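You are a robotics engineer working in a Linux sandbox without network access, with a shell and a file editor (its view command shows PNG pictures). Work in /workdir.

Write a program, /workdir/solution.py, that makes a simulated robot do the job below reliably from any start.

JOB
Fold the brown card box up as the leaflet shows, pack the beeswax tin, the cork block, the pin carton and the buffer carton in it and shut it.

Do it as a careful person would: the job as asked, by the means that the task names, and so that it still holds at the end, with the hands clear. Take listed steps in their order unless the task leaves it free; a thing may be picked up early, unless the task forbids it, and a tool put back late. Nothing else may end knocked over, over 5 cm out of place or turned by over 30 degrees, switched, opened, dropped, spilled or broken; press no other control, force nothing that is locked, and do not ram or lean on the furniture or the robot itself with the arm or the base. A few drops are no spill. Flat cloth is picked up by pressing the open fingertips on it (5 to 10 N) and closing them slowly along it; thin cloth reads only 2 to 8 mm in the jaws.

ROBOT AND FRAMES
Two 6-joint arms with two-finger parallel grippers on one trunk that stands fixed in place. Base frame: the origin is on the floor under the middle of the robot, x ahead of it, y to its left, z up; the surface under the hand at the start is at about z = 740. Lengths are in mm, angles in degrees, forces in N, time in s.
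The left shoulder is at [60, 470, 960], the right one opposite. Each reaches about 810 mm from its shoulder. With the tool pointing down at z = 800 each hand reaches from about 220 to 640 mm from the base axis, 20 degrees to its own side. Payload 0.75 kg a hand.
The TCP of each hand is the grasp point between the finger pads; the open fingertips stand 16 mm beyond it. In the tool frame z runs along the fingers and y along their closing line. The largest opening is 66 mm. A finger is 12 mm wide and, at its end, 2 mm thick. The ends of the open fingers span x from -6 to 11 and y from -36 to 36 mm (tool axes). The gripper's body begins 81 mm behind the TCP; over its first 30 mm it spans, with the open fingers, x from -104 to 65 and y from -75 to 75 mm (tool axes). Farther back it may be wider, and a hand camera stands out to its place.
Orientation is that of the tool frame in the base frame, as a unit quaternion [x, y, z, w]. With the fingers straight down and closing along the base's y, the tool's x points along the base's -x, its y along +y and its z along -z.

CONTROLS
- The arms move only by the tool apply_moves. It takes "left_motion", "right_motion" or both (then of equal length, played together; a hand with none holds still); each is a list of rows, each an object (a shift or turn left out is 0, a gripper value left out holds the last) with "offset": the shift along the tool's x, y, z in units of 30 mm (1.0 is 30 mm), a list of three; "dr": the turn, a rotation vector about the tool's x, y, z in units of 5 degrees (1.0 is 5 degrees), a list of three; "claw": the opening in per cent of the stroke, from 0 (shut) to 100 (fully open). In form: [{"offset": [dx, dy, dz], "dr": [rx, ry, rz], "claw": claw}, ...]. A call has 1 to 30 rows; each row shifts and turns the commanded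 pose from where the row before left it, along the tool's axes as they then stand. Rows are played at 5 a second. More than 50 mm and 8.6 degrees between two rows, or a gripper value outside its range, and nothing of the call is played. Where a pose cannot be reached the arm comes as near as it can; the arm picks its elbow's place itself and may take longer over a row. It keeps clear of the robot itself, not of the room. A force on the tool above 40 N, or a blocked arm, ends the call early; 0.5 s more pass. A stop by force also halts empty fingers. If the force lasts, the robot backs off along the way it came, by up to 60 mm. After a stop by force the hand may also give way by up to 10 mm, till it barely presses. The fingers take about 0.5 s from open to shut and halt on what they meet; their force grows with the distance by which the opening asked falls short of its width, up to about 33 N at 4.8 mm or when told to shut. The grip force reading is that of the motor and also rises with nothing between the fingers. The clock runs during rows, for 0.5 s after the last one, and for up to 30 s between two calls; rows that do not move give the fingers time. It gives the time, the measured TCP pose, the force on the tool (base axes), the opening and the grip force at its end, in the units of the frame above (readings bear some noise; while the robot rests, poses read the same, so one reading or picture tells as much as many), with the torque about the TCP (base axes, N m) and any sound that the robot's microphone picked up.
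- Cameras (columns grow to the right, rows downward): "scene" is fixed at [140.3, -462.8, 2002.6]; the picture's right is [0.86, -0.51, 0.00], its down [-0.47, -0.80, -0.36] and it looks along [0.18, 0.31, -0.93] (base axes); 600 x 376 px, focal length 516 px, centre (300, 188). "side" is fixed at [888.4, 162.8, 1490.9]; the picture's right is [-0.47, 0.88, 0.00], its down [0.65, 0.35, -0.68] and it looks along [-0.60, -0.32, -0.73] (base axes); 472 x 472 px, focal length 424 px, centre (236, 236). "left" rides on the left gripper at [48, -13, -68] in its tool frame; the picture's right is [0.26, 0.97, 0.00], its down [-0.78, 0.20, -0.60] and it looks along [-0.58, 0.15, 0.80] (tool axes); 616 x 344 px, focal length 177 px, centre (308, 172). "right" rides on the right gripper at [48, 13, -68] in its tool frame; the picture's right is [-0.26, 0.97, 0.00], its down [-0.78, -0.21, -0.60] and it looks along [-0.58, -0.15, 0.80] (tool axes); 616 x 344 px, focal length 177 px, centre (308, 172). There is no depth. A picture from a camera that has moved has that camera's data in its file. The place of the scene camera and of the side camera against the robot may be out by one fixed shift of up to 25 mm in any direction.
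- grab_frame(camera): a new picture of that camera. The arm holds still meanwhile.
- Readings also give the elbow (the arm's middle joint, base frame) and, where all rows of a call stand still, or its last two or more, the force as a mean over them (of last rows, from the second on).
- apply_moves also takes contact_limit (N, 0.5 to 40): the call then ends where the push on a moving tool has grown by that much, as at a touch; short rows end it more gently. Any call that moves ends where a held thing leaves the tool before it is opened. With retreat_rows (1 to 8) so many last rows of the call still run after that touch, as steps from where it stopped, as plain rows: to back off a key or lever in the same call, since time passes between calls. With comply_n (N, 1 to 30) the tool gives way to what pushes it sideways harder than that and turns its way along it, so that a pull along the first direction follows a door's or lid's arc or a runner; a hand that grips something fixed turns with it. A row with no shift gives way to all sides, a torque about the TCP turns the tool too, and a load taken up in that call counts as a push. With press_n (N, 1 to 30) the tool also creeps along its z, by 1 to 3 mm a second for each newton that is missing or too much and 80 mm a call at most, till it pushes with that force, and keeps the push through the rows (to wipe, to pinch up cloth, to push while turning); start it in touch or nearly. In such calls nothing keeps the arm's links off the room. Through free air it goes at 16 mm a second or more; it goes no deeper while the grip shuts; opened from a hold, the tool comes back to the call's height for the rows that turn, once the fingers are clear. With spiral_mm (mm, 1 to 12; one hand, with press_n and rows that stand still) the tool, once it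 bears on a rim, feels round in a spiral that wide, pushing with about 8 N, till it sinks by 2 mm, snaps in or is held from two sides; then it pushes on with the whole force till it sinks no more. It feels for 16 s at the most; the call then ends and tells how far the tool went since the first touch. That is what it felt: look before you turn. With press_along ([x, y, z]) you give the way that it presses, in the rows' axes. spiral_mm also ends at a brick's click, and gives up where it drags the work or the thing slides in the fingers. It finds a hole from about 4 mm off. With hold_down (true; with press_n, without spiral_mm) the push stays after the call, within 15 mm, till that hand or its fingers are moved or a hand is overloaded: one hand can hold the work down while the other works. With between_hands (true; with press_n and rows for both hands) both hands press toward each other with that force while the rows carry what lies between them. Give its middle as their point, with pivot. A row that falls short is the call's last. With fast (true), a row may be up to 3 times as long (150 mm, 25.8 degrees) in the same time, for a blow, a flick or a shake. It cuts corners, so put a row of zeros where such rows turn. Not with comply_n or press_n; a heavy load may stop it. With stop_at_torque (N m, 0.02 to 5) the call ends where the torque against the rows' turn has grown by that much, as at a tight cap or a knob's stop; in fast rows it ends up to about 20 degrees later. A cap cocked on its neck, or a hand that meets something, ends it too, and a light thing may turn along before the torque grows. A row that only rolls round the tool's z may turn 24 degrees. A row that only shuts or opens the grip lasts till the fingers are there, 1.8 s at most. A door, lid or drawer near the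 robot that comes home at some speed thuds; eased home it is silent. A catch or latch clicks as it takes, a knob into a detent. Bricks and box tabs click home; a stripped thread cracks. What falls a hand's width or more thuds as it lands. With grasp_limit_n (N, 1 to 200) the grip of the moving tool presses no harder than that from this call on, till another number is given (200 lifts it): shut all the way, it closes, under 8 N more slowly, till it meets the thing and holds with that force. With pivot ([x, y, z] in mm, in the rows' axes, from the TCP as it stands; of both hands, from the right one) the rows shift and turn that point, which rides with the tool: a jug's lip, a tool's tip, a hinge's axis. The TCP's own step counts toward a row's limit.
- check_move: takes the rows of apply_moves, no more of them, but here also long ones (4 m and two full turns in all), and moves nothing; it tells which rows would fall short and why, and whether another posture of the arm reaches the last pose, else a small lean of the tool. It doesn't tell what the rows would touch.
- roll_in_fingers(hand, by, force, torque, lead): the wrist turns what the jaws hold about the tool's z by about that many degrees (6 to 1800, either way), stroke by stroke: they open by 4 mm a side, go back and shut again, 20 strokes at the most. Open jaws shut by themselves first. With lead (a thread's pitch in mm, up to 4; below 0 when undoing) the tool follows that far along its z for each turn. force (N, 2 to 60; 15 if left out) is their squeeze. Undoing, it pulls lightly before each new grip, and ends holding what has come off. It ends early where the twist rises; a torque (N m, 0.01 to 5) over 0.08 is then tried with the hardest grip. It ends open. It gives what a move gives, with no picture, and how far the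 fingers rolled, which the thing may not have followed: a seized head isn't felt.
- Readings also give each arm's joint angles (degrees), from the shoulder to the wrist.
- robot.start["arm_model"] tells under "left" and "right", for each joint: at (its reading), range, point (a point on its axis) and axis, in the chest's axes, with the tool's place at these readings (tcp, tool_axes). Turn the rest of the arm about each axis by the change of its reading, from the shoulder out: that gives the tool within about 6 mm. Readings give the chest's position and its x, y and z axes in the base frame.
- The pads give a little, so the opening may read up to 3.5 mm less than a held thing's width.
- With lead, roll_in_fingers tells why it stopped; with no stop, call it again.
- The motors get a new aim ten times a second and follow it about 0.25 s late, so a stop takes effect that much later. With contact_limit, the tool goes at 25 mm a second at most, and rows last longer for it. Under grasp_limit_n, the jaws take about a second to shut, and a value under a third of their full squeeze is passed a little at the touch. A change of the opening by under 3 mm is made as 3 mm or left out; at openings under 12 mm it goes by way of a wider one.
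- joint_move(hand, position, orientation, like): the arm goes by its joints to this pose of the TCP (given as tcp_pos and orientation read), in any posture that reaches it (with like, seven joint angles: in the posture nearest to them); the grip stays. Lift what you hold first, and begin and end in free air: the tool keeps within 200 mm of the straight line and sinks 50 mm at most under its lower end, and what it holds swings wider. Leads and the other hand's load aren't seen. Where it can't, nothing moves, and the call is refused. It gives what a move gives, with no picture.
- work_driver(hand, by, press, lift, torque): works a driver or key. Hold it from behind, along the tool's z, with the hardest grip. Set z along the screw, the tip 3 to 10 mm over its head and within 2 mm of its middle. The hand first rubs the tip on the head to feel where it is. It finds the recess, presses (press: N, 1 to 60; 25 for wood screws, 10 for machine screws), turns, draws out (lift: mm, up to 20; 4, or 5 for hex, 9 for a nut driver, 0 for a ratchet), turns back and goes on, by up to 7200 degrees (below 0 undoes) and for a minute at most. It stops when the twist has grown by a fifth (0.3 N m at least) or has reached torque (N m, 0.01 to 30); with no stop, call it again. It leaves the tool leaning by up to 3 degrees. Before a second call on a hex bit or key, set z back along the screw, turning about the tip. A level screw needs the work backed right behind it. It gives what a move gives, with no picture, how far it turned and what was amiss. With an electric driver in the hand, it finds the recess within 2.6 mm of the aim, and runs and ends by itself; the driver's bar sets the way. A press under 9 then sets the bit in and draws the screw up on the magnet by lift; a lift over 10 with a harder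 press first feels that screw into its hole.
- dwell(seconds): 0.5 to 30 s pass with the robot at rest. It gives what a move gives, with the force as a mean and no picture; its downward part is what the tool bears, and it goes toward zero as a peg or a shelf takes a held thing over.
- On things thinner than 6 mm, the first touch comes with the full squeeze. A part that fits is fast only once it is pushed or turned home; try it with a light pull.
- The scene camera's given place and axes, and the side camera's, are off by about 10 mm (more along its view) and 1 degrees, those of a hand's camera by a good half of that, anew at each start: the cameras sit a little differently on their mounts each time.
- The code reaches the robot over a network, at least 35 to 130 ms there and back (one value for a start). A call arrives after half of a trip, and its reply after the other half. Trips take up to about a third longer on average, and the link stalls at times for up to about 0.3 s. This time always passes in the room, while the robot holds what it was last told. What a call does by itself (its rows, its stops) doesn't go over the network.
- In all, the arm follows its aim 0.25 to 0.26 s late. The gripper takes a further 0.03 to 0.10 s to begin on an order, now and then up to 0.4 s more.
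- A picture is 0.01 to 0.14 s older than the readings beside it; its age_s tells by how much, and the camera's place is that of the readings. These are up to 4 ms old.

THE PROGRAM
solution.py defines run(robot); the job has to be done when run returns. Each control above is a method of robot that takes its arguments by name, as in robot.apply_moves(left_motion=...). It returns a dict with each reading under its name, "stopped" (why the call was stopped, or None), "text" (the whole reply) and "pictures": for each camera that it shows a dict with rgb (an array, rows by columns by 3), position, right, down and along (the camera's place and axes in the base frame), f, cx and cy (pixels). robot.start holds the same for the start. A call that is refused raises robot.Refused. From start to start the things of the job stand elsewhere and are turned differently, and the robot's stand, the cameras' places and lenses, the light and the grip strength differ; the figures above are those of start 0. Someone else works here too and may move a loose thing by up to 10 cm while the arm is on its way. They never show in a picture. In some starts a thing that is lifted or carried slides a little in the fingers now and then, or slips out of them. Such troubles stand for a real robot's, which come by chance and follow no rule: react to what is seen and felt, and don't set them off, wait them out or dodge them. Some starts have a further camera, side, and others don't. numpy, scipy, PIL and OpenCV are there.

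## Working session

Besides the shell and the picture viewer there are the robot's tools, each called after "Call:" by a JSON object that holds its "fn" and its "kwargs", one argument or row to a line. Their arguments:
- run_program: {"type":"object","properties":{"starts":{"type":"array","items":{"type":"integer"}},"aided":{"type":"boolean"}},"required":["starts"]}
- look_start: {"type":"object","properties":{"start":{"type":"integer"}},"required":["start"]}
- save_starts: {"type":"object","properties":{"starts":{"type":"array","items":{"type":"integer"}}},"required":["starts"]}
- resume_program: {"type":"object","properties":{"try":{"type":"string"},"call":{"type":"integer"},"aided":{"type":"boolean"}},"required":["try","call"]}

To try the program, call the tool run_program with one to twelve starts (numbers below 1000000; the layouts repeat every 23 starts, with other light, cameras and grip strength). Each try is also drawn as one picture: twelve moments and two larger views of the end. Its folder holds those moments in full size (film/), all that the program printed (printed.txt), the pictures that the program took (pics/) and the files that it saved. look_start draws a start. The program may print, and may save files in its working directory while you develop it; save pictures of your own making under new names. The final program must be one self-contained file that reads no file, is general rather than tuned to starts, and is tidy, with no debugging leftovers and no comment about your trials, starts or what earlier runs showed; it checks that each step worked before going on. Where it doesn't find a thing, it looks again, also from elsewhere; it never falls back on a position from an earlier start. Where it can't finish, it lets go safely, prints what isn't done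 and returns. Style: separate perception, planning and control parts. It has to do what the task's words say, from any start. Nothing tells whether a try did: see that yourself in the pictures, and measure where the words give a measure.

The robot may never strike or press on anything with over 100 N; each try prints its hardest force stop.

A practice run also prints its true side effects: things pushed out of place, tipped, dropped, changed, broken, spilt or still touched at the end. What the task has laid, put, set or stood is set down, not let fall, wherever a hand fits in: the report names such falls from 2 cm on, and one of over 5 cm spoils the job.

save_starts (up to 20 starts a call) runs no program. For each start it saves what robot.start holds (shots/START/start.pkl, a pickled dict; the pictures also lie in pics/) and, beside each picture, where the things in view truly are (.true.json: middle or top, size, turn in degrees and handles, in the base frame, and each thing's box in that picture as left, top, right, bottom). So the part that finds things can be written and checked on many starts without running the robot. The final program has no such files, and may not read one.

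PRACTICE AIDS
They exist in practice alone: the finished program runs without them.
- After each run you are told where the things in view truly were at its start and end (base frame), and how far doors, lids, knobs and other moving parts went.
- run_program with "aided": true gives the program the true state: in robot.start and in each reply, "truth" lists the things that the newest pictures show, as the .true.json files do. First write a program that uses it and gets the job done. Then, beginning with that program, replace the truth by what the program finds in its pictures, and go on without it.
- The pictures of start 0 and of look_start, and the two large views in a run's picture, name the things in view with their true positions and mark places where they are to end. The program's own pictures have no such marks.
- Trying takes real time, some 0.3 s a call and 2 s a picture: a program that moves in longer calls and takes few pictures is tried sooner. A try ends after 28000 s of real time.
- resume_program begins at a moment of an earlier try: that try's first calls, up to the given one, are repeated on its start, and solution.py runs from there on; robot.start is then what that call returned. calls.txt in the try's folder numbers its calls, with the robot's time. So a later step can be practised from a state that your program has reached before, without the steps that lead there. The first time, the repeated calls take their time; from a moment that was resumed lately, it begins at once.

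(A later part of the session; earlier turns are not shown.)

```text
truly, at the end (base frame, mm): brown card box middle [347.0, -39.0, 741.0], turned -86.0 degrees; beeswax tin middle [345.0, 27.0, 752.0], turned -23.0 degrees; brown card box inside top [349.0, -39.0, 743.0], turned -86.0 degrees; cork block middle [332.0, -32.0, 752.0], turned 93.0 degrees; pin carton middle [384.0, -44.0, 752.0], turned 93.0 degrees; buffer carton middle [341.0, -102.0, 752.0], turned 93.0 degrees; brown card box right lid wing middle [359.0, -139.0, 766.0], turned to 97.1 degrees (shut 90.0, open 0.0); brown card box right side middle [355.0, -146.0, 763.0], turned to 89.6 degrees (shut 90.0, open 0.0); brown card box left lid wing middle [345.0, 60.0, 766.0], turned to 98.5 degrees (shut 90.0, open 0.0); brown card box left side middle [339.0, 67.0, 763.0], turned to 89.6 degrees (shut 90.0, open 0.0); brown card box left back ear middle [399.0, 47.0, 763.0], turned to 89.3 degrees (shut 90.0, open 0.0); brown card box right back ear middle [411.0, -117.0, 763.0], turned to 89.3 degrees (shut 90.0, open 0.0); brown card box right front ear middle [294.0, -123.0, 763.0], turned to 89.5 degrees (shut 90.0, open 0.0); brown card box left front ear middle [283.0, 36.0, 763.0], turned to 89.5 degrees (shut 90.0, open 0.0); brown card box lid middle [354.0, -39.0, 782.0], turned to 95.2 degrees (shut 90.0, open 0.0); brown card box wall top middle [289.0, -44.0, 785.0], turned to 80.6 degrees (shut 90.0, open 0.0)
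truly, parts that move: brown card box right side turns from 90 (shut) to 0 (open) degrees: 0 at the start, 0 to 147.5 on the way, 89.6 at the end; brown card box left front ear turns from 90 (shut) to 0 (open) degrees: -0 at the start, -34.4 to 145.3 on the way, 89.5 at the end; brown card box left side turns from 90 (shut) to 0 (open) degrees: 0 at the start, 0 to 147.9 on the way, 89.6 at the end; brown card box right front ear turns from 90 (shut) to 0 (open) degrees: -0 at the start, -32.4 to 146.2 on the way, 89.5 at the end; brown card box right back ear turns from 90 (shut) to 0 (open) degrees: 0 at the start, -32.4 to 145.3 on the way, 89.3 at the end; brown card box front wall turns from 90 (shut) to 0 (open) degrees: -0 at the start, -0 to 90.7 on the way, 89.4 at the end; brown card box wall top turns from 90 (shut) to 0 (open) degrees: -0 at the start, -0 to 98.2 on the way, 80.6 at the end; brown card box inner wall turns from 90 (shut) to 0 (open) degrees: -0 at the start, -0 to 107.1 on the way, 98.3 at the end

start 227448: the program ran to its end; ended at 1197 s after 448 calls; force stops 0; side effects: none; picture: runs/110_start227448/film.png
truly, at the start (base frame, mm): brown card box middle [257.0, -84.0, 741.0], turned -115.0 degrees; beeswax tin middle [462.0, 240.0, 758.0], turned -47.0 degrees; brown card box inside top [259.0, -85.0, 743.0], turned -115.0 degrees; cork block middle [402.0, 183.0, 758.0], turned -39.0 degrees; pin carton middle [452.0, -425.0, 758.0], turned -134.0 degrees; buffer carton middle [388.0, -373.0, 758.0], turned -123.0 degrees; brown card box right lid wing middle [357.0, -260.0, 741.0], turned to 0.0 degrees (shut 90.0, open 0.0); brown card box right back ear middle [279.0, -235.0, 741.0], turned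 to 0.0 degrees (shut 90.0, open 0.0); brown card box lid middle [404.0, -152.0, 741.0], turned to -0.0 degrees (shut 90.0, open 0.0); brown card box lid flap middle [471.0, -182.0, 741.0], turned to 0.0 degrees (shut 90.0, open 0.0); spare goods board middle [415.0, -395.0, 744.0], turned -129.0 degrees; brown card box back wall middle [333.0, -119.0, 741.0], turned to -0.0 degrees (shut 90.0, open 0.0); brown card box left side middle [311.0, 32.0, 741.0], turned to 0.0 degrees (shut 90.0, open 0.0); brown card box left back ear middle [386.0, -2.0, 741.0], turned to 0.0 degrees (shut 90.0, open 0.0); brown card box right side middle [204.0, -200.0, 741.0], turned to 0.0 degrees (shut 90.0, open 0.0); brown card box left front ear middle [233.0, 68.0, 741.0], turned to -0.0 degrees (shut 90.0, open 0.0)
truly, at the end (base frame, mm): brown card box middle [348.0, -63.0, 741.0], turned -86.0 degrees; beeswax tin middle [344.0, 3.0, 752.0], turned -104.0 degrees; brown card box inside top [349.0, -63.0, 743.0], turned -86.0 degrees; cork block middle [333.0, -58.0, 752.0], turned -89.0 degrees; pin carton middle [383.0, -68.0, 752.0], turned -88.0 degrees; buffer carton middle [341.0, -125.0, 752.0], turned -89.0 degrees; brown card box right lid wing middle [359.0, -162.0, 766.0], turned to 98.5 degrees (shut 90.0, open 0.0); brown card box right side middle [354.0, -170.0, 763.0], turned to 89.6 degrees (shut 90.0, open 0.0); brown card box left lid wing middle [346.0, 37.0, 766.0], turned to 98.0 degrees (shut 90.0, open 0.0); brown card box left side middle [341.0, 43.0, 763.0], turned to 89.6 degrees (shut 90.0, open 0.0); brown card box right back ear middle [411.0, -142.0, 763.0], turned to 89.3 degrees (shut 90.0, open 0.0); brown card box left back ear middle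 [401.0, 23.0, 763.0], turned to 89.3 degrees (shut 90.0, open 0.0); brown card box left front ear middle [284.0, 13.0, 763.0], turned to 89.5 degrees (shut 90.0, open 0.0); brown card box lid middle [355.0, -63.0, 782.0], turned to 95.2 degrees (shut 90.0, open 0.0); brown card box wall top middle [289.0, -67.0, 785.0], turned to 80.3 degrees (shut 90.0, open 0.0); brown card box back wall middle [410.0, -59.0, 763.0], turned to 87.3 degrees (shut 90.0, open 0.0)
truly, parts that move: brown card box right lid wing turns from 90 (shut) to 0 (open) degrees: 0 at the start, 0 to 165.1 on the way, 98.5 at the end; brown card box right back ear turns from 90 (shut) to 0 (open) degrees: 0 at the start, -46.9 to 146.7 on the way, 89.3 at the end; brown card box lid turns from 90 (shut) to 0 (open) degrees: -0 at the start, -0.8 to 95.2 on the way, 95.2 at the end; brown card box lid flap turns from 90 (shut) to 0 (open) degrees: 0 at the start, 0 to 110.2 on the way, 84.3 at the end; brown card box back wall turns from 90 (shut) to 0 (open) degrees: -0 at the start, -0.2 to 91.9 on the way, 87.3 at the end; brown card box left side turns from 90 (shut) to 0 (open) degrees: 0 at the start, 0 to 150.2 on the way, 89.6 at the end; brown card box left back ear turns from 90 (shut) to 0 (open) degrees: 0 at the start, -43.9 to 145 on the way, 89.3 at the end; brown card box right side turns from 90 (shut) to 0 (open) degrees: 0 at the start, 0 to 151 on the way, 89.6 at the end

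start 89170: the program ran to its end; ended at 1213 s after 461 calls; force stops 0; side effects: none; picture: runs/110_start89170/film.png
truly, at the start (base frame, mm): brown card box middle [354.0, 11.0, 741.0], turned -119.0 degrees; beeswax tin middle [325.0, 327.0, 758.0], turned 152.0 degrees; brown card box inside top [355.0, 10.0, 743.0], turned -119.0 degrees; cork block middle [364.0, 400.0, 758.0], turned 160.0 degrees; pin carton middle [386.0, -266.0, 758.0], turned -96.0 degrees; buffer carton middle [303.0, -265.0, 758.0], turned -85.0 degrees; brown card box left front ear middle [342.0, 164.0, 741.0], turned to -0.0 degrees (shut 90.0, open 0.0); brown card box right side middle [291.0, -101.0, 741.0], turned to 0.0 degrees (shut 90.0, open 0.0); brown card box right front ear middle [217.0, -59.0, 741.0], turned to -0.0 degrees (shut 90.0, open 0.0); brown card box wall top middle [259.0, 64.0, 741.0], turned to -0.0 degrees (shut 90.0, open 0.0); brown card box left side middle [416.0, 123.0, 741.0], turned to 0.0 degrees (shut 90.0, open 0.0); brown card box front wall middle [281.0, 51.0, 741.0], turned to -0.0 degrees (shut 90.0, open 0.0); brown card box inner wall middle [238.0, 76.0, 741.0], turned to -0.0 degrees (shut 90.0, open 0.0); brown card box right back ear middle [363.0, -141.0, 741.0], turned to 0.0 degrees (shut 90.0, open 0.0); brown card box back wall middle [426.0, -30.0, 741.0], turned to -0.0 degrees (shut 90.0, open 0.0); brown card box left back ear middle [488.0, 82.0, 741.0], turned to 0.0 degrees (shut 90.0, open 0.0)
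truly, at the end (base frame, mm): brown card box middle [349.0, -25.0, 741.0], turned -87.0 degrees; beeswax tin middle [347.0, 39.0, 752.0], turned 31.0 degrees; brown card box inside top [351.0, -25.0, 743.0], turned -87.0 degrees; cork block middle [334.0, -22.0, 752.0], turned 91.0 degrees; pin carton middle [384.0, -31.0, 752.0], turned -87.0 degrees; buffer carton middle [341.0, -88.0, 752.0], turned -88.0 degrees; brown card box right lid wing middle [359.0, -125.0, 766.0], turned to 96.0 degrees (shut 90.0, open 0.0); brown card box right side middle [354.0, -131.0, 763.0], turned to 89.6 degrees (shut 90.0, open 0.0); brown card box left lid wing middle [349.0, 75.0, 766.0], turned to 99.5 degrees (shut 90.0, open 0.0); brown card box left side middle [344.0, 82.0, 763.0], turned to 89.6 degrees (shut 90.0, open 0.0); brown card box left back ear middle [403.0, 60.0, 763.0], turned to 89.3 degrees (shut 90.0, open 0.0); brown card box right back ear middle [411.0, -104.0, 763.0], turned to 89.3 degrees (shut 90.0, open 0.0); brown card box right front ear middle [295.0, -107.0, 763.0], turned to 89.5 degrees (shut 90.0, open 0.0); brown card box left front ear middle [287.0, 52.0, 763.0], turned to 89.5 degrees (shut 90.0, open 0.0); brown card box lid middle [356.0, -24.0, 782.0], turned to 95.3 degrees (shut 90.0, open 0.0); spare goods board middle [338.0, -265.0, 744.0], turned -91.0 degrees
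truly, parts that move: brown card box left front ear turns from 90 (shut) to 0 (open) degrees: -0 at the start, -36.2 to 146.1 on the way, 89.5 at the end; brown card box right side turns from 90 (shut) to 0 (open) degrees: 0 at the start, 0 to 147.8 on the way, 89.6 at the end; brown card box right front ear turns from 90 (shut) to 0 (open) degrees: -0 at the start, -34.2 to 146.4 on the way, 89.5 at the end; brown card box wall top turns from 90 (shut) to 0 (open) degrees: -0 at the start, -0 to 98.2 on the way, 84 at the end; brown card box left side turns from 90 (shut) to 0 (open) degrees: 0 at the start, 0 to 148.3 on the way, 89.6 at the end; brown card box front wall turns from 90 (shut) to 0 (open) degrees: -0 at the start, -0 to 90.7 on the way, 89.3 at the end; brown card box inner wall turns from 90 (shut) to 0 (open) degrees: -0 at the start, -0 to 112.8 on the way, 95 at the end; brown card box right back ear turns from 90 (shut) to 0 (open) degrees: 0 at the start, -34.1 to 147.1 on the way, 89.3 at the end

start 141940: the program ran to its end; ended at 1195 s after 432 calls; force stops 0; side effects: none; picture: runs/110_start141940/film.png
truly, at the start (base frame, mm): brown card box middle [319.0, -68.0, 741.0], turned -92.0 degrees; beeswax tin middle [453.0, 238.0, 758.0], turned -112.0 degrees; brown card box inside top [321.0, -68.0, 743.0], turned -92.0 degrees; cork block middle [376.0, 269.0, 758.0], turned -104.0 degrees; pin carton middle [330.0, -309.0, 758.0], turned -7.0 degrees; buffer carton middle [327.0, -392.0, 758.0], turned 4.0 degrees; brown card box left side middle [323.0, 60.0, 741.0], turned to 0.0 degrees (shut 90.0, open 0.0); brown card box left back ear middle [406.0, 58.0, 741.0], turned to 0.0 degrees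 (shut 90.0, open 0.0); brown card box right side middle [315.0, -196.0, 741.0], turned to 0.0 degrees (shut 90.0, open 0.0); brown card box left front ear middle [238.0, 63.0, 741.0], turned to -0.0 degrees (shut 90.0, open 0.0); brown card box right front ear middle [230.0, -193.0, 741.0], turned to -0.0 degrees (shut 90.0, open 0.0); brown card box right back ear middle [398.0, -198.0, 741.0], turned to 0.0 degrees (shut 90.0, open 0.0); finish goods board middle [409.0, 256.0, 744.0], turned -112.0 degrees; brown card box front wall middle [236.0, -65.0, 741.0], turned to -0.0 degrees (shut 90.0, open 0.0); brown card box left lid wing middle [487.0, 45.0, 741.0], turned to 0.0 degrees (shut 90.0, open 0.0); brown card box back wall middle [403.0, -70.0, 741.0], turned to -0.0 degrees (shut 90.0, open 0.0)
truly, at the end (base frame, mm): brown card box middle [372.0, -43.0, 741.0], turned -83.0 degrees; beeswax tin middle [366.0, 27.0, 752.0], turned -166.0 degrees; brown card box inside top [373.0, -43.0, 743.0], turned -83.0 degrees; cork block middle [357.0, -37.0, 752.0], turned -84.0 degrees; buffer carton middle [366.0, -106.0, 752.0], turned 97.0 degrees; brown card box right lid wing middle [388.0, -141.0, 769.0], turned to 98.1 degrees (shut 90.0, open 0.0); brown card box right side middle [385.0, -149.0, 763.0], turned to 89.1 degrees (shut 90.0, open 0.0); brown card box left lid wing middle [364.0, 57.0, 769.0], turned to 97.9 degrees (shut 90.0, open 0.0); brown card box left side middle [359.0, 63.0, 763.0], turned to 89.1 degrees (shut 90.0, open 0.0); brown card box left back ear middle [420.0, 46.0, 763.0], turned to 89.3 degrees (shut 90.0, open 0.0); brown card box lid middle [379.0, -42.0, 784.0], turned to 93.0 degrees (shut 90.0, open 0.0);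 brown card box left front ear middle [304.0, 29.0, 763.0], turned to 89.5 degrees (shut 90.0, open 0.0); brown card box wall top middle [314.0, -50.0, 785.0], turned to 86.8 degrees (shut 90.0, open 0.0); brown card box lid flap middle [322.0, -49.0, 767.0], turned to 86.4 degrees (shut 90.0, open 0.0); brown card box back wall middle [434.0, -35.0, 763.0], turned to 87.1 degrees (shut 90.0, open 0.0); brown card box inner wall middle [317.0, -50.0, 764.0], turned to 92.3 degrees (shut 90.0, open 0.0)
truly, parts that move: brown card box left side turns from 90 (shut) to 0 (open) degrees: 0 at the start, 0 to 148.3 on the way, 89.1 at the end; brown card box left back ear turns from 90 (shut) to 0 (open) degrees: 0 at the start, -35.9 to 142.9 on the way, 89.3 at the end; brown card box right side turns from 90 (shut) to 0 (open) degrees: 0 at the start, 0 to 149.9 on the way, 89.1 at the end; brown card box left front ear turns from 90 (shut) to 0 (open) degrees: -0 at the start, -35.9 to 145.9 on the way, 89.5 at the end; brown card box right front ear turns from 90 (shut) to 0 (open) degrees: -0 at the start, -42.8 to 145.9 on the way, 89.5 at the end; brown card box right back ear turns from 90 (shut) to 0 (open) degrees: 0 at the start, -42.7 to 146.3 on the way, 89.3 at the end; brown card box front wall turns from 90 (shut) to 0 (open) degrees: -0 at the start, -0 to 90.7 on the way, 89.3 at the end; brown card box left lid wing turns from 90 (shut) to 0 (open) degrees: 0 at the start, 0 to 165.4 on the way, 97.9 at the end

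start 981229: the program ran to its end; ended at 1203 s after 439 calls; force stops 0; side effects: none; picture: runs/110_start981229/film.png
truly, at the start (base frame, mm): brown card box middle [317.0, -69.0, 741.0], turned -106.0 degrees; beeswax tin middle [427.0, 209.0, 758.0], turned 106.0 degrees; brown card box inside top [319.0, -70.0, 743.0], turned -106.0 degrees; cork block middle [507.0, 232.0, 758.0], turned 114.0 degrees; pin carton middle [391.0, -324.0, 758.0], turned 23.0 degrees; buffer carton middle [430.0, -397.0, 758.0], turned 34.0 degrees; brown card box right back ear middle [362.0, -215.0, 741.0], turned to 0.0 degrees (shut 90.0, open 0.0); brown card box right lid wing middle [443.0, -227.0, 741.0], turned to 0.0 degrees (shut 90.0, open 0.0); spare goods board middle [413.0, -366.0, 744.0], turned 28.0 degrees; brown card box right side middle [282.0, -193.0, 741.0], turned to 0.0 degrees (shut 90.0, open 0.0); brown card box back wall middle [397.0, -92.0, 741.0], turned to -0.0 degrees (shut 90.0, open 0.0); brown card box right front ear middle [200.0, -169.0, 741.0], turned to -0.0 degrees (shut 90.0, open 0.0); brown card box lid middle [472.0, -113.0, 741.0], turned to -0.0 degrees (shut 90.0, open 0.0); brown card box left front ear middle [269.0, 77.0, 741.0], turned to -0.0 degrees (shut 90.0, open 0.0); brown card box left side middle [352.0, 54.0, 741.0], turned to 0.0 degrees (shut 90.0, open 0.0); brown card box lid flap middle [543.0, -133.0, 741.0], turned to 0.0 degrees (shut 90.0, open 0.0)
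truly, at the end (base frame, mm): brown card box middle [371.0, -41.0, 741.0], turned -82.0 degrees; beeswax tin middle [365.0, 24.0, 752.0], turned 59.0 degrees; brown card box inside top [373.0, -40.0, 743.0], turned -82.0 degrees; cork block middle [355.0, -38.0, 752.0], turned 96.0 degrees; pin carton middle [407.0, -43.0, 752.0], turned 99.0 degrees; buffer carton middle [367.0, -104.0, 752.0], turned 97.0 degrees; brown card box right lid wing middle [390.0, -139.0, 768.0], turned to 97.1 degrees (shut 90.0, open 0.0); brown card box right side middle [386.0, -146.0, 763.0], turned to 89.1 degrees (shut 90.0, open 0.0); brown card box left lid wing middle [361.0, 59.0, 768.0], turned to 98.8 degrees (shut 90.0, open 0.0); brown card box left side middle [356.0, 65.0, 763.0], turned to 89.1 degrees (shut 90.0, open 0.0); brown card box left back ear middle [417.0, 49.0, 763.0], turned to 89.3 degrees (shut 90.0, open 0.0); brown card box right front ear middle [325.0, -128.0, 763.0], turned to 89.5 degrees (shut 90.0, open 0.0); brown card box right back ear middle [441.0, -114.0, 763.0], turned to 89.3 degrees (shut 90.0, open 0.0); brown card box lid middle [378.0, -40.0, 784.0], turned to 93.3 degrees (shut 90.0, open 0.0); brown card box left front ear middle [302.0, 30.0, 763.0], turned to 89.5 degrees (shut 90.0, open 0.0); brown card box wall top middle [313.0, -49.0, 785.0], turned to 85.9 degrees (shut 90.0, open 0.0)
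truly, parts that move: brown card box right back ear turns from 90 (shut) to 0 (open) degrees: 0 at the start, -42.4 to 142.8 on the way, 89.3 at the end; brown card box right lid wing turns from 90 (shut) to 0 (open) degrees: 0 at the start, 0 to 163.4 on the way, 97.1 at the end; brown card box right side turns from 90 (shut) to 0 (open) degrees: 0 at the start, 0 to 149.8 on the way, 89.1 at the end; brown card box back wall turns from 90 (shut) to 0 (open) degrees: -0 at the start, -0.2 to 92 on the way, 87.1 at the end; brown card box right front ear turns from 90 (shut) to 0 (open) degrees: -0 at the start, -42.4 to 146 on the way, 89.5 at the end; brown card box lid turns from 90 (shut) to 0 (open) degrees: -0 at the start, -0.8 to 93.3 on the way, 93.3 at the end; brown card box left front ear turns from 90 (shut) to 0 (open) degrees: -0 at the start, -22.5 to 146.1 on the way, 89.5 at the end; brown card box left side turns from 90 (shut) to 0 (open) degrees: 0 at the start, 0 to 144 on the way, 89.1 at the end

start 362843: the program ran to its end; ended at 1208 s after 444 calls; force stops 0; side effects: none; picture: runs/110_start362843/film.png
truly, at the start (base frame, mm): brown card box middle [319.0, -54.0, 741.0], turned -85.0 degrees; beeswax tin middle [325.0, 183.0, 758.0], turned 134.0 degrees; brown card box inside top [321.0, -54.0, 743.0], turned -85.0 degrees; cork block middle [385.0, 240.0, 758.0], turned 142.0 degrees; pin carton middle [312.0, -390.0, 758.0], turned 54.0 degrees; buffer carton middle [384.0, -433.0, 758.0], turned 65.0 degrees; spare goods board middle [354.0, -415.0, 744.0], turned 59.0 degrees; brown card box right side middle [330.0, -182.0, 741.0], turned to 0.0 degrees (shut 90.0, open 0.0); brown card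 box right front ear middle [245.0, -188.0, 741.0], turned to -0.0 degrees (shut 90.0, open 0.0); brown card box right back ear middle [412.0, -174.0, 741.0], turned to 0.0 degrees (shut 90.0, open 0.0); brown card box left side middle [308.0, 74.0, 741.0], turned to 0.0 degrees (shut 90.0, open 0.0); brown card box left back ear middle [391.0, 80.0, 741.0], turned to 0.0 degrees (shut 90.0, open 0.0); brown card box left front ear middle [223.0, 67.0, 741.0], turned to -0.0 degrees (shut 90.0, open 0.0); brown card box back wall middle [402.0, -47.0, 741.0], turned to -0.0 degrees (shut 90.0, open 0.0); brown card box left lid wing middle [473.0, 77.0, 741.0], turned to 0.0 degrees (shut 90.0, open 0.0); brown card box right lid wing middle [492.0, -158.0, 741.0], turned to 0.0 degrees (shut 90.0, open 0.0)
truly, at the end (base frame, mm): brown card box middle [344.0, -41.0, 741.0], turned -84.0 degrees; beeswax tin middle [340.0, 25.0, 752.0], turned 61.0 degrees; brown card box inside top [346.0, -41.0, 743.0], turned -84.0 degrees; cork block middle [330.0, -36.0, 752.0], turned 95.0 degrees; pin carton middle [380.0, -44.0, 752.0], turned 96.0 degrees; buffer carton middle [338.0, -104.0, 752.0], turned 96.0 degrees; brown card box right lid wing middle [360.0, -140.0, 766.0], turned to 98.5 degrees (shut 90.0, open 0.0); brown card box right side middle [356.0, -147.0, 763.0], turned to 89.6 degrees (shut 90.0, open 0.0); brown card box left lid wing middle [338.0, 59.0, 766.0], turned to 95.5 degrees (shut 90.0, open 0.0); brown card box left side middle [333.0, 65.0, 763.0], turned to 89.6 degrees (shut 90.0, open 0.0); brown card box left back ear middle [393.0, 47.0, 763.0], turned to 89.4 degrees (shut 90.0, open 0.0); brown card box right back ear middle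 [412.0, -117.0, 763.0], turned to 89.3 degrees (shut 90.0, open 0.0); brown card box right front ear middle [295.0, -127.0, 763.0], turned to 89.5 degrees (shut 90.0, open 0.0); brown card box left front ear middle [278.0, 31.0, 763.0], turned to 89.5 degrees (shut 90.0, open 0.0); brown card box lid middle [351.0, -41.0, 782.0], turned to 95.3 degrees (shut 90.0, open 0.0); brown card box wall top middle [286.0, -48.0, 785.0], turned to 81.3 degrees (shut 90.0, open 0.0)
truly, parts that move: brown card box right side turns from 90 (shut) to 0 (open) degrees: 0 at the start, 0 to 147.3 on the way, 89.6 at the end; brown card box right front ear turns from 90 (shut) to 0 (open) degrees: -0 at the start, -31.6 to 145.8 on the way, 89.5 at the end; brown card box right back ear turns from 90 (shut) to 0 (open) degrees: 0 at the start, -31.5 to 146.2 on the way, 89.3 at the end; brown card box left side turns from 90 (shut) to 0 (open) degrees: 0 at the start, 0 to 146 on the way, 89.6 at the end; brown card box left back ear turns from 90 (shut) to 0 (open) degrees: 0 at the start, -27.9 to 147.2 on the way, 89.4 at the end; brown card box left front ear turns from 90 (shut) to 0 (open) degrees: -0 at the start, -27.9 to 146.3 on the way, 89.5 at the end; brown card box back wall turns from 90 (shut) to 0 (open) degrees: -0 at the start, -1.3 to 91.8 on the way, 87.3 at the end; brown card box left lid wing turns from 90 (shut) to 0 (open) degrees: 0 at the start, 0 to 160.7 on the way, 95.5 at the end
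```

```bash
cd /workdir; grep -h "PRINT\|FAILED\|CRASH\|DONE\|REFUSED" runs/110_*/log.txt | cut -c1-200; grep -c "" runs/110_*/log.txt; grep "^==" runs/110_start323691/log.txt
```

```text
== DONE @ 448
== DONE @ 432
== DONE @ 448
== DONE @ 557
== DONE @ 444
== DONE @ 460
== DONE @ 428
== DONE @ 455
== DONE @ 461
== DONE @ 461
== DONE @ 439
runs/110_start136800/log.txt:539
runs/110_start141940/log.txt:519
runs/110_start227448/log.txt:536
runs/110_start323691/log.txt:659
runs/110_start362843/log.txt:533
runs/110_start488175/log.txt:549
runs/110_start551272/log.txt:514
runs/110_start595196/log.txt:544
runs/110_start830688/log.txt:549
runs/110_start89170/log.txt:551
runs/110_start981229/log.txt:526
== 0 find the blank @ 0 t=0 real=0 
== 1 calibrate @ 8 t=18 real=35 (340,-40,0)
== 2 fold the left side up @ 91 t=123 real=123 
== 3 fold the right side up @ 129 t=210 real=199 
== 4 fold the left front ear in @ 167 t=300 real=282 
== 5 fold the right front ear in @ 183 t=361 real=343 
== 6 fold the front wall up @ 200 t=426 real=401 
== 7 bend the wall top @ 217 t=497 real=472 
== 8 roll the inner wall in @ 234 t=565 real=526 
== 9 fold the left back ear in @ 265 t=637 real=586 
== 10 fold the right back ear in @ 292 t=716 real=648 
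== 11 fold the back wall up @ 308 t=778 real=707 
== 12 fold the left wing in @ 325 t=845 real=782 
== 13 fold the right wing in @ 346 t=917 real=842 
== 14 fold the flap @ 367 t=987 real=898 
== 15 pack the beeswax tin @ 404 t=1088 real=985 
== 16 pack the cork block @ 436 t=1144 real=1027 
== 17 pack the pin carton @ 456 t=1179 real=1054 
== 18 pack the buffer carton @ 476 t=1216 real=1081 
== 19 shut the lid @ 517 t=1289 real=1128 
== DONE @ 557
```

```bash
cd /workdir; awk '/^== 1 /,/^== 2 /' runs/110_start323691/log.txt | grep -v "pic \|hover\|approach\|lift:" | cut -c1-190 | grep "FIT\|gl \|fit\|==" ; awk '/^== 18 /,/^== 19 /' runs/110_start323691/log.txt | cut -c1-200 | grep -v " pic "
```

```text
== 1 calibrate @ 8 t=18 real=35 (340,-40,0)
  gl 78 0.63 210 base (368,-43,-21) off(0.9,-4.2,0.9)  
  FIT 115 0.68 274 base (359,-45,-15) off(2.1,-4.5,0.3)  
  gl 76 0.65 195 base (358,-44,-14) off(0.8,-4.0,0.5)  
  FIT 117 0.69 268 base (349,-41,-11) off(1.8,-4.7,0.1)  
  gl 76 0.67 183 base (348,-40,-11) off(1.0,-4.3,0.2)  
  FIT 115 0.68 272 base (336,-35,-8) off(1.3,-4.8,0.2)  
  gl 71 0.68 167 base (336,-34,-8) off(0.6,-4.4,0.4)  
  FIT 119 0.69 272 base (341,-36,-5) off(0.7,-3.7,0.4)  
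  fit 94 0.69 216 base (341,-35,-5) off(0.6,-2.6,0.3)  
  fit 101 0.60 298 base (341,-33,-5) off(0.5,-1.4,-0.0)  
  fit 93 0.73 194 base (341,-33,-5) off(0.5,-1.2,-0.0)  
== 2 fold the left side up @ 91 t=123 real=123 
== 18 pack the buffer carton @ 476 t=1216 real=1081 
#477 locate:250 R(-13.9,-248.8,222.2) e(0.2,0.8,2.2) P(-3,-2,-1)  |  
  fit 11 0.73 22 base (344,-40,0) off(2.0,-1.5,0.0)  buffer 0.73/22 (3.1,-2.1,0.2,-0.0)
#479 close_in:100 R(-14.8,-304.4,45.2) e(1.2,0.7,0.2) P(-2,-2,-2)  | buffer=358,-333,758/y-41 
#481 locate:250 R(-55.0,-311.9,170.2) e(-1.0,-1.3,0.2) P(-3,-1,0)  |  
  fit 9 0.67 21 base (344,-40,0) off(2.0,-1.4,0.0)  buffer 0.67/21 (3.6,-1.5,-0.1,-0.1)
#483 close_in:100 R(10.0,-289.3,43.3) e(-0.8,-1.2,-1.7) P(0,0,-2)  |  
  fit 11 0.68 25 base (344,-40,0) off(2.0,-1.5,0.0)  buffer 0.68/25 (4.1,-3.2,0.5,-0.4)
#485 pick_up:114 R(23.0,-295.5,13.9) e(3.5,1.5,-0.8) P(2,1,-2)  |  
#486 take_hold:55 R(24.0,-295.7,14.0) e(4.5,1.4,-0.6) P(1,0,-2) w34.5  | buffer=361,-330,758/y-41 
#487 carry:125 R(21.4,-296.7,50.6) e(1.9,0.3,-0.4) P(-1,-1,3) w34.5  | buffer=359,-331,795/y-41 
#488 carry:125 R(-7.0,-186.4,49.7) e(3.0,-127.4,-1.3) P(0,1,-1) w34.5  | buffer=335,-231,795/y82/t3 
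#489 carry:125 R(-8.6,-59.0,49.3) e(1.4,0.0,-1.7) P(2,2,-2) w34.5  | buffer=334,-104,789/y90/t2 
#490 carry:125 R(-9.8,-59.3,39.4) e(0.2,-0.3,-1.6) P(-1,-1,-2) w34.5  | buffer=333,-104,780/y90/t3 
  fit 72 0.58 223 base (345,-41,-0) off(2.9,-2.0,-0.2)  buffer 0.67/28 (1.5,0.7,0.3,-1.3)
#492 carry:125 R(-10.4,-58.3,12.9) e(-0.1,-1.0,0.2) P(0,0,-6) w34.5  | buffer=333,-104,753/y90/t3 
#493 let_go:65 R(-9.3,-58.2,45.3) e(1.0,-0.8,2.5) P(1,0,1) w41.5  | buffer=332,-103,752/y90 
#494 put_in:161 R(-10.5,-56.9,80.9) e(-0.2,0.5,1.9) P(0,-1,2)  |  
  fit 102 0.68 243 base (345,-41,-0) off(2.7,-2.2,-0.0)  buffer 0.79/28 (2.5,-2.9,-0.3,0.2)
#496 lift:33 R(-10.9,-57.8,99.9) e(-0.6,-0.6,-0.1) P(1,0,3)  |  
#497 hover:119 L(21.5,139.5,174.4) e(1.5,-0.5,-0.6) P(-1,0,-2) R(20.0,-140.0,175.8) e(0.0,-0.0,0.8) P(0,0,1)  |  
  FIT 148 0.74 302 base (344,-40,0) off(2.0,-1.3,0.0) LBE=88(+1) RBE=87(+0) BW=44(+1) FLAP=58(-2) LW=99(+0) RW=99(+1) 
#500 locate:250 R(-55.3,-60.7,169.1) e(-0.6,-1.7,-0.9) P(2,4,0)  |  
  fit 11 0.76 22 base (344,-40,0) off(2.0,-1.3,0.0)  buffer 0.76/22 (1.9,-1.6,-0.3,-1.1)
#502 close_in:100 R(-9.6,-72.8,66.4) e(0.5,0.6,1.5) P(-1,1,-2)  |  
  fit 12 0.79 23 base (344,-40,0) off(2.0,-1.3,0.0)  buffer 0.79/23 (2.3,-2.1,-0.3,-1.3)
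#504 pick_up:114 R(-7.0,-64.5,6.8) e(2.8,-0.7,-0.9) P(3,2,-2) w46.1  |  
#505 take_hold:55 R(-7.0,-62.7,7.1) e(2.8,1.2,-0.6) P(3,3,-1) w34.5  | buffer=336,-102,753/y89 
#506 carry:125 R(-9.2,-64.9,65.5) e(0.6,-1.1,-0.6) P(-1,1,2) w34.5  | buffer=334,-104,812/y89 
#507 carry:125 R(-9.3,-60.2,48.0) e(0.7,-0.2,-3.0) P(2,2,-1) w34.5  | buffer=333,-100,794/y89 
#508 carry:125 R(-9.6,-59.9,39.7) e(0.4,0.1,-1.3) P(-1,-1,-2) w34.5  | buffer=333,-99,786/y89 
  fit 69 0.59 205 base (344,-41,0) off(2.4,-2.2,0.0)  buffer 0.79/37 (1.5,-1.7,0.6,-1.6)
#510 carry:125 R(-9.8,-61.0,7.1) e(0.3,-0.5,-0.1) P(-1,-1,-2) w34.5  | buffer=333,-101,753/y89 
#511 let_go:65 R(-7.2,-61.6,40.3) e(2.9,-1.1,3.0) P(1,0,2) w41.5  | LID=0 buffer=332,-102,752/y89 
#512 put_in:161 R(-8.2,-61.7,81.1) e(1.9,-1.2,2.1) P(0,0,2)  |  
  fit 108 0.69 245 base (344,-41,-0) off(2.3,-1.5,-0.0)  buffer 0.79/23 (2.2,-1.4,0.5,0.0)
#514 lift:33 R(-7.2,-61.9,102.2) e(2.7,-0.7,2.2) P(0,0,3)  |  
#515 hover:119 L(18.8,141.2,172.9) e(-1.1,1.2,-2.1) P(-3,4,1) R(20.2,-140.6,178.3) e(0.1,-0.6,3.3) P(-3,-3,1)  |  
  FIT 145 0.74 298 base (344,-40,0) off(2.2,-1.3,0.0) LBE=88(+1) RBE=87(+1) BW=44(+1) FLAP=58(-3) LW=99(+0) RW=99(+1) 
== 19 shut the lid @ 517 t=1289 real=1128 
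```

```bash
cd /workdir; for d in runs/110_*; do echo "$(basename $d): $(grep '^== ' $d/log.txt | sed 's/.*@ //' | awk '{if(NR>1)printf "%d ",$1-p; p=$1}')"; done
```

```text
110_start136800: 8 27 20 20 18 17 17 16 23 27 16 17 22 20 36 30 19 18 36 41 
110_start141940: 8 27 20 20 17 17 17 16 23 27 16 17 20 20 38 29 18 20 19 43 
110_start227448: 8 45 21 21 17 17 17 16 30 27 16 17 21 20 37 29 18 18 18 35 
110_start323691: 8 83 38 38 16 17 17 17 31 27 16 17 21 21 37 32 20 20 41 40 
110_start362843: 8 9 39 20 27 17 17 16 26 27 16 17 20 20 36 36 18 18 18 39 
110_start488175: 8 27 21 38 16 17 17 17 25 27 16 19 22 23 38 31 20 18 21 39 
110_start551272: 8 28 20 20 17 16 17 17 23 27 16 17 21 21 37 30 18 20 18 37 
110_start595196: 8 45 20 20 17 17 17 16 23 27 16 17 20 21 36 32 18 19 23 43 
110_start830688: 8 45 21 20 19 17 17 16 26 29 16 17 22 22 39 33 20 19 19 36 
110_start89170: 8 46 38 20 16 17 17 16 23 27 18 18 22 20 36 31 18 18 18 34 
110_start981229: 8 27 23 20 18 17 17 17 23 29 16 17 21 20 36 30 18 20 18 44 
```

```bash
cd /workdir; awk '/^== 1 /,/^== 2 /' runs/110_start323691/log.txt | grep -v "pic \|hover\|approach" | cut -c1-200 | head -50; cat SL
```

```text
== 1 calibrate @ 8 t=18 real=35 (340,-40,0)
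  gl 78 0.63 210 base (368,-43,-21) off(0.9,-4.2,0.9)  
#12 slide:123 L(-16.1,91.1,14.7) e(-3.5,3.1,-2.3) P(1,-1,-1) R(-11.5,-88.5,18.1) e(1.2,-0.5,1.1) P(0,-1,-2)  |  
#13 slide:123 L(-15.4,90.7,13.4) e(-2.7,2.7,-3.6) P(4,-1,0)  |  
#14 slide:123 L(-15.2,90.5,13.5) e(-2.6,2.5,-3.5) P(4,-1,-2)  |  
#15 slide:125 L(-15.5,89.7,2.9) e(-2.9,1.7,-0.1) P(9,-5,-17) R(-12.6,-92.0,2.1) e(0.1,-4.0,-0.9) P(1,4,-11)  | box=367,-40,-22 
#16 slide:125 L(-14.4,89.0,3.2) e(1.2,-0.7,0.3) P(-2,1,-4) R(-12.8,-92.0,2.4) e(-0.3,-0.0,0.3) P(-1,-3,-3)  |  
#17 slide:128 L(-20.3,87.3,3.3) e(1.2,-0.2,0.1) P(-5,0,-2) R(-14.0,-95.2,2.5) e(-1.1,-1.8,0.1) P(-1,-4,-2)  | box=364,-41,-21 
#18 slide:128 L(-30.4,85.8,3.3) e(-1.5,-0.7,0.0) P(-5,1,-2) R(-13.6,-97.1,2.4) e(-1.5,-1.7,-0.1) P(2,-4,-4)  | box=362,-41,-19 
#19 slide:128 L(-36.3,84.2,3.4) e(0.1,-0.9,0.0) P(-6,1,-3) R(-12.7,-98.9,2.5) e(-1.4,-2.0,0.1) P(2,-2,-4)  | box=360,-41,-18 
#20 slide:128 L(-42.7,82.7,3.6) e(1.1,-0.7,0.3) P(-5,0,-2) R(-10.4,-100.2,2.5) e(0.1,-2.1,0.0) P(3,2,-3)  | box=359,-41,-17 
#21 slide:128 L(-48.9,81.8,3.2) e(2.3,0.0,-0.5) P(-6,0,-3) R(-9.6,-100.1,2.4) e(-0.1,-0.8,-0.1) P(3,4,-12)  | box=358,-41,-16 
#22 slide:128 L(-57.0,80.3,3.6) e(1.4,0.8,0.4) P(-5,0,-3) R(-9.5,-99.9,2.6) e(-0.7,-0.1,0.2) P(3,1,-8)  |  
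#23 slide:128 L(-64.2,77.6,3.3) e(1.4,0.7,-0.2) P(-5,1,-3) R(-9.2,-100.1,2.2) e(-1.3,0.1,-0.4) P(3,3,-8)  | box=357,-40,-15 
#24 slide:128 L(-69.3,75.7,3.3) e(3.3,1.7,-0.1) P(-5,-1,-4) R(-9.1,-99.9,2.2) e(-1.8,0.3,-0.1) P(3,4,-11)  |  
#25 lift:33 L(-69.9,72.7,92.8) e(2.7,-1.3,2.8) P(-1,0,3) R(-9.2,-101.6,91.4) e(-1.9,-1.4,1.4) P(1,1,2)  |  
  FIT 115 0.68 274 base (359,-45,-15) off(2.1,-4.5,0.3)  
  gl 76 0.65 195 base (358,-44,-14) off(0.8,-4.0,0.5)  
#32 slide:123 L(-6.4,89.8,14.7) e(-2.2,1.8,-2.3) P(-1,0,-1) R(-4.6,-87.7,15.9) e(-0.5,0.3,-1.1) P(0,-1,-2)  |  
#33 slide:125 L(-7.2,89.7,3.0) e(-3.1,1.7,-0.0) P(5,-5,-15) R(-5.6,-91.5,2.0) e(-1.5,-3.5,-1.0) P(1,5,-15)  |  
#34 slide:125 L(-7.4,89.5,3.3) e(-0.2,-0.2,0.3) P(-1,0,-6) R(-5.9,-91.6,2.3) e(-0.3,-0.1,0.3) P(-3,-4,-2)  |  
#35 slide:128 L(-10.5,89.4,3.5) e(0.4,0.3,0.2) P(-5,0,-4) R(-3.6,-93.4,2.8) e(0.8,-1.6,0.4) P(2,2,-1)  | box=356,-41,-15 
#36 slide:128 L(-16.6,89.9,3.4) e(-0.3,0.2,-0.0) P(-6,2,-4) R(-2.2,-94.9,2.6) e(1.8,-2.0,-0.1) P(0,1,-0)  | box=352,-40,-14 
#37 slide:128 L(-21.9,90.0,3.3) e(-0.2,-0.5,-0.1) P(-7,1,-4) R(-4.2,-95.3,2.4) e(-0.6,-1.3,-0.3) P(1,2,-3)  | box=349,-38,-13 
#38 slide:128 L(-27.7,90.3,3.6) e(-0.8,-0.1,0.2) P(-4,2,-2) R(-4.3,-94.4,2.2) e(-1.1,-0.1,-0.1) P(2,3,-7)  | box=348,-38,-13 
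#39 slide:128 L(-32.2,90.3,3.3) e(-0.0,0.4,-0.3) P(-4,1,-3) R(-4.2,-93.9,2.2) e(-1.3,0.1,-0.1) P(3,6,-8)  | box=348,-38,-12 
#40 slide:128 L(-37.4,90.5,3.6) e(-0.1,1.3,0.3) P(-6,2,-2) R(-4.0,-93.6,2.3) e(-1.6,0.1,0.1) P(3,4,-9)  | box=348,-37,-12 
#41 slide:128 L(-42.4,90.0,3.4) e(0.3,1.1,-0.1) P(-5,3,-3) R(-4.0,-93.0,2.0) e(-1.9,0.8,-0.3) P(4,4,-10)  | box=347,-37,-12 
#42 slide:128 L(-47.8,89.3,3.5) e(0.0,1.4,0.1) P(-5,2,-2) R(-3.9,-92.7,2.1) e(-2.1,0.5,0.0) P(3,4,-9)  | box=347,-36,-11 
#43 lift:33 L(-45.7,85.4,94.8) e(2.1,-2.6,4.8) P(0,0,3) R(-3.2,-95.6,90.5) e(-1.5,-2.3,0.5) P(0,0,3)  |  
  FIT 117 0.69 268 base (349,-41,-11) off(1.8,-4.7,0.1)  
  gl 76 0.67 183 base (348,-40,-11) off(1.0,-4.3,0.2)  
#50 slide:123 L(5.6,89.2,15.8) e(-0.5,1.2,-1.2) P(0,0,-1) R(6.6,-87.1,17.6) e(0.4,0.9,0.6) P(-1,-1,-1)  |  
#51 slide:125 L(2.9,91.2,3.3) e(-3.3,3.2,0.3) P(6,-6,-18) R(3.9,-91.8,1.9) e(-2.2,-3.8,-1.1) P(0,4,-14)  |  
#52 slide:125 L(2.6,91.1,3.7) e(-0.3,-0.1,0.3) P(-4,3,-3) R(3.6,-92.4,2.2) e(-0.4,-0.6,0.4) P(-2,-5,-2)  |  
#53 slide:128 L(-2.1,92.1,3.6) e(-2.7,1.3,-0.0) P(-6,1,-5) R(6.8,-94.0,2.6) e(1.5,-1.3,0.4) P(1,0,0)  | box=347,-37,-11 
#54 slide:128 L(-7.2,92.2,3.5) e(-4.5,0.0,-0.2) P(-6,3,-4) R(11.5,-97.5,2.6) e(5.2,-3.5,-0.0) P(1,1,1)  | box=344,-36,-10 
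#55 slide:128 L(-11.6,93.2,3.5) e(-5.5,-1.1,-0.0) P(-5,3,-3) R(13.4,-99.6,2.6) e(5.8,-3.6,0.1) P(0,0,0)  | box=341,-35,-10 
#56 slide:128 L(-16.1,95.1,3.4) e(-6.5,-1.0,-0.0) P(-5,3,-4) R(14.8,-100.8,3.1) e(6.0,-3.0,0.5) P(1,1,-0)  | box=338,-33,-9 
#57 slide:128 L(-18.8,95.7,3.7) e(-5.7,-2.2,0.2) P(-4,3,-2) R(15.6,-102.4,2.8) e(5.5,-2.9,-0.2) P(1,0,0)  | box=337,-32,-9 
#58 slide:128 L(-22.5,97.2,3.5) e(-6.0,-1.7,-0.1) P(-6,3,-3) R(15.3,-102.9,2.4) e(4.0,-2.5,-0.5) P(2,3,-6)  | box=335,-31,-9 
#59 slide:128 L(-24.8,98.4,3.6) e(-4.9,-1.5,0.1) P(-5,2,-4) R(15.3,-102.5,2.1) e(2.9,-1.1,-0.2) P(3,2,-9)  | box=335,-30,-9 
#60 slide:128 L(-27.6,99.2,3.5) e(-4.3,-0.9,-0.1) P(-6,3,-3) R(15.5,-101.9,2.1) e(2.1,-0.3,-0.0) P(4,3,-11)  | box=335,-30,-8 
#61 lift:33 L(-21.9,100.1,91.1) e(1.4,0.0,1.1) P(0,0,2) R(12.1,-102.1,90.2) e(-1.4,-0.6,0.2) P(1,1,3)  |  
  FIT 115 0.68 272 base (336,-35,-8) off(1.3,-4.8,0.2)  
  gl 71 0.68 167 base (336,-34,-8) off(0.6,-4.4,0.4)  
#68 slide:123 L(17.1,89.8,16.6) e(-1.6,1.8,-0.4) P(1,0,-1) R(19.3,-89.4,16.0) e(0.6,-1.4,-1.0) P(-1,-1,-2)  |  
#69 slide:125 L(14.7,91.9,3.0) e(-4.0,3.9,0.0) P(9,-8,-23) R(15.4,-92.8,1.7) e(-3.3,-4.8,-1.3) P(4,8,-23)  | box=335,-31,-8 
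#70 slide:125 L(14.1,91.8,3.4) e(-0.5,-0.2,0.4) P(-4,5,-5) R(15.0,-92.8,2.1) e(-0.4,0.0,0.4) P(-2,-4,-6)  |  
#71 slide:128 L(14.1,91.8,3.4) e(0.1,0.7,0.0) P(-4,0,-4) R(16.0,-92.7,2.2) e(-1.6,0.7,0.1) P(6,2,-9)  | box=336,-31,-8 
#!/bin/bash
# slide summary
for d in runs/$1*; do echo "# $(basename $d) $(grep -h '== 1 ' $d/log.txt | sed 's/.* //')"; grep -h "press\|FIT\|PRINT\|FAILED\|CRASH" $d/log.txt | sed 's/L([^)]*)/L/; s/R([^)]*)/R/; s/press:[0-9]*//' | cut -c1-${2:-120}; done
```

```bash
cd /workdir; for d in runs/110_* runs/109_*; do echo "$(basename $d): $(awk '/^== 0 /,/^== 2 /' $d/log.txt | grep "FIT\|== 1\|  fit" | sed 's/.*base (\([^)]*\)).*/\1/; s/== 1.*(/site(/' | uniq | tr '\n' ' ')"; done
```

```text
110_start136800: 400,14,-3 396,10,-3 site(340,-20,0) 346,-16,-0 345,-16,-0 343,-18,-0 
110_start141940: 318,-66,-2 319,-66,-2 site(340,-40,0) 340,-44,0 339,-44,0 339,-46,0 
110_start227448: 260,-68,-27 257,-79,-26 site(337,-60,2) 338,-56,-3 338,-60,2 338,-59,2 336,-60,2 
110_start323691: 367,-45,-21 368,-43,-21 site(340,-40,0) 359,-45,-15 349,-41,-11 336,-35,-8 341,-36,-5 341,-35,-5 341,-33,-5 
110_start362843: 321,-53,3 321,-56,4 site(328,-45,4) 321,-57,4 322,-57,4 
110_start488175: 326,-97,6 325,-98,6 site(340,-45,0) 340,-52,3 339,-53,3 338,-53,3 
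110_start551272: 290,7,-13 291,8,-13 site(337,-15,-2) 337,-10,-5 
110_start595196: 389,18,-5 389,19,-6 site(340,-40,0) 354,-29,-3 341,-40,0 340,-40,-0 340,-38,-0 
110_start830688: 344,3,26 342,2,26 site(337,-15,2) 338,-19,9 337,-18,5 
110_start89170: 355,14,-30 356,12,-30 site(340,-25,0) 335,-21,-10 336,-19,-5 337,-19,-5 336,-19,-5 
110_start981229: 318,-71,-16 318,-70,-16 site(340,-40,0) 341,-40,-3 341,-39,-3 
109_start109255: 263,-43,-9 265,-45,-9 site(337,-40,0) 334,-44,0 335,-44,0 334,-43,0 334,-44,0 
109_start115001: 260,-71,-26 256,-78,-25 site(334,-60,2) 335,-59,-2 335,-58,-2 333,-59,-2 
109_start115024: 260,-70,-26 257,-78,-26 site(337,-70,2) 335,-68,-2 334,-68,-2 333,-69,-2 
109_start115052: 265,-92,-10 265,-88,-11 site(328,-85,-4) 326,-80,-4 327,-81,-4 325,-80,-4 
109_start115074: 266,-41,-10 267,-44,-9 site(340,-40,0) 342,-39,-1 342,-38,-1 
109_start115075: 266,-91,-11 265,-89,-11 site(328,-85,-4) 327,-83,-4 326,-83,-4 326,-82,-4 
109_start460006: 266,-91,-10 266,-89,-11 site(328,-85,-4) 330,-82,-5 330,-81,-5 329,-80,-6 
109_start807812: 266,-92,-10 266,-89,-11 site(328,-85,-4) 326,-83,-4 324,-82,-4 325,-82,-4 
```

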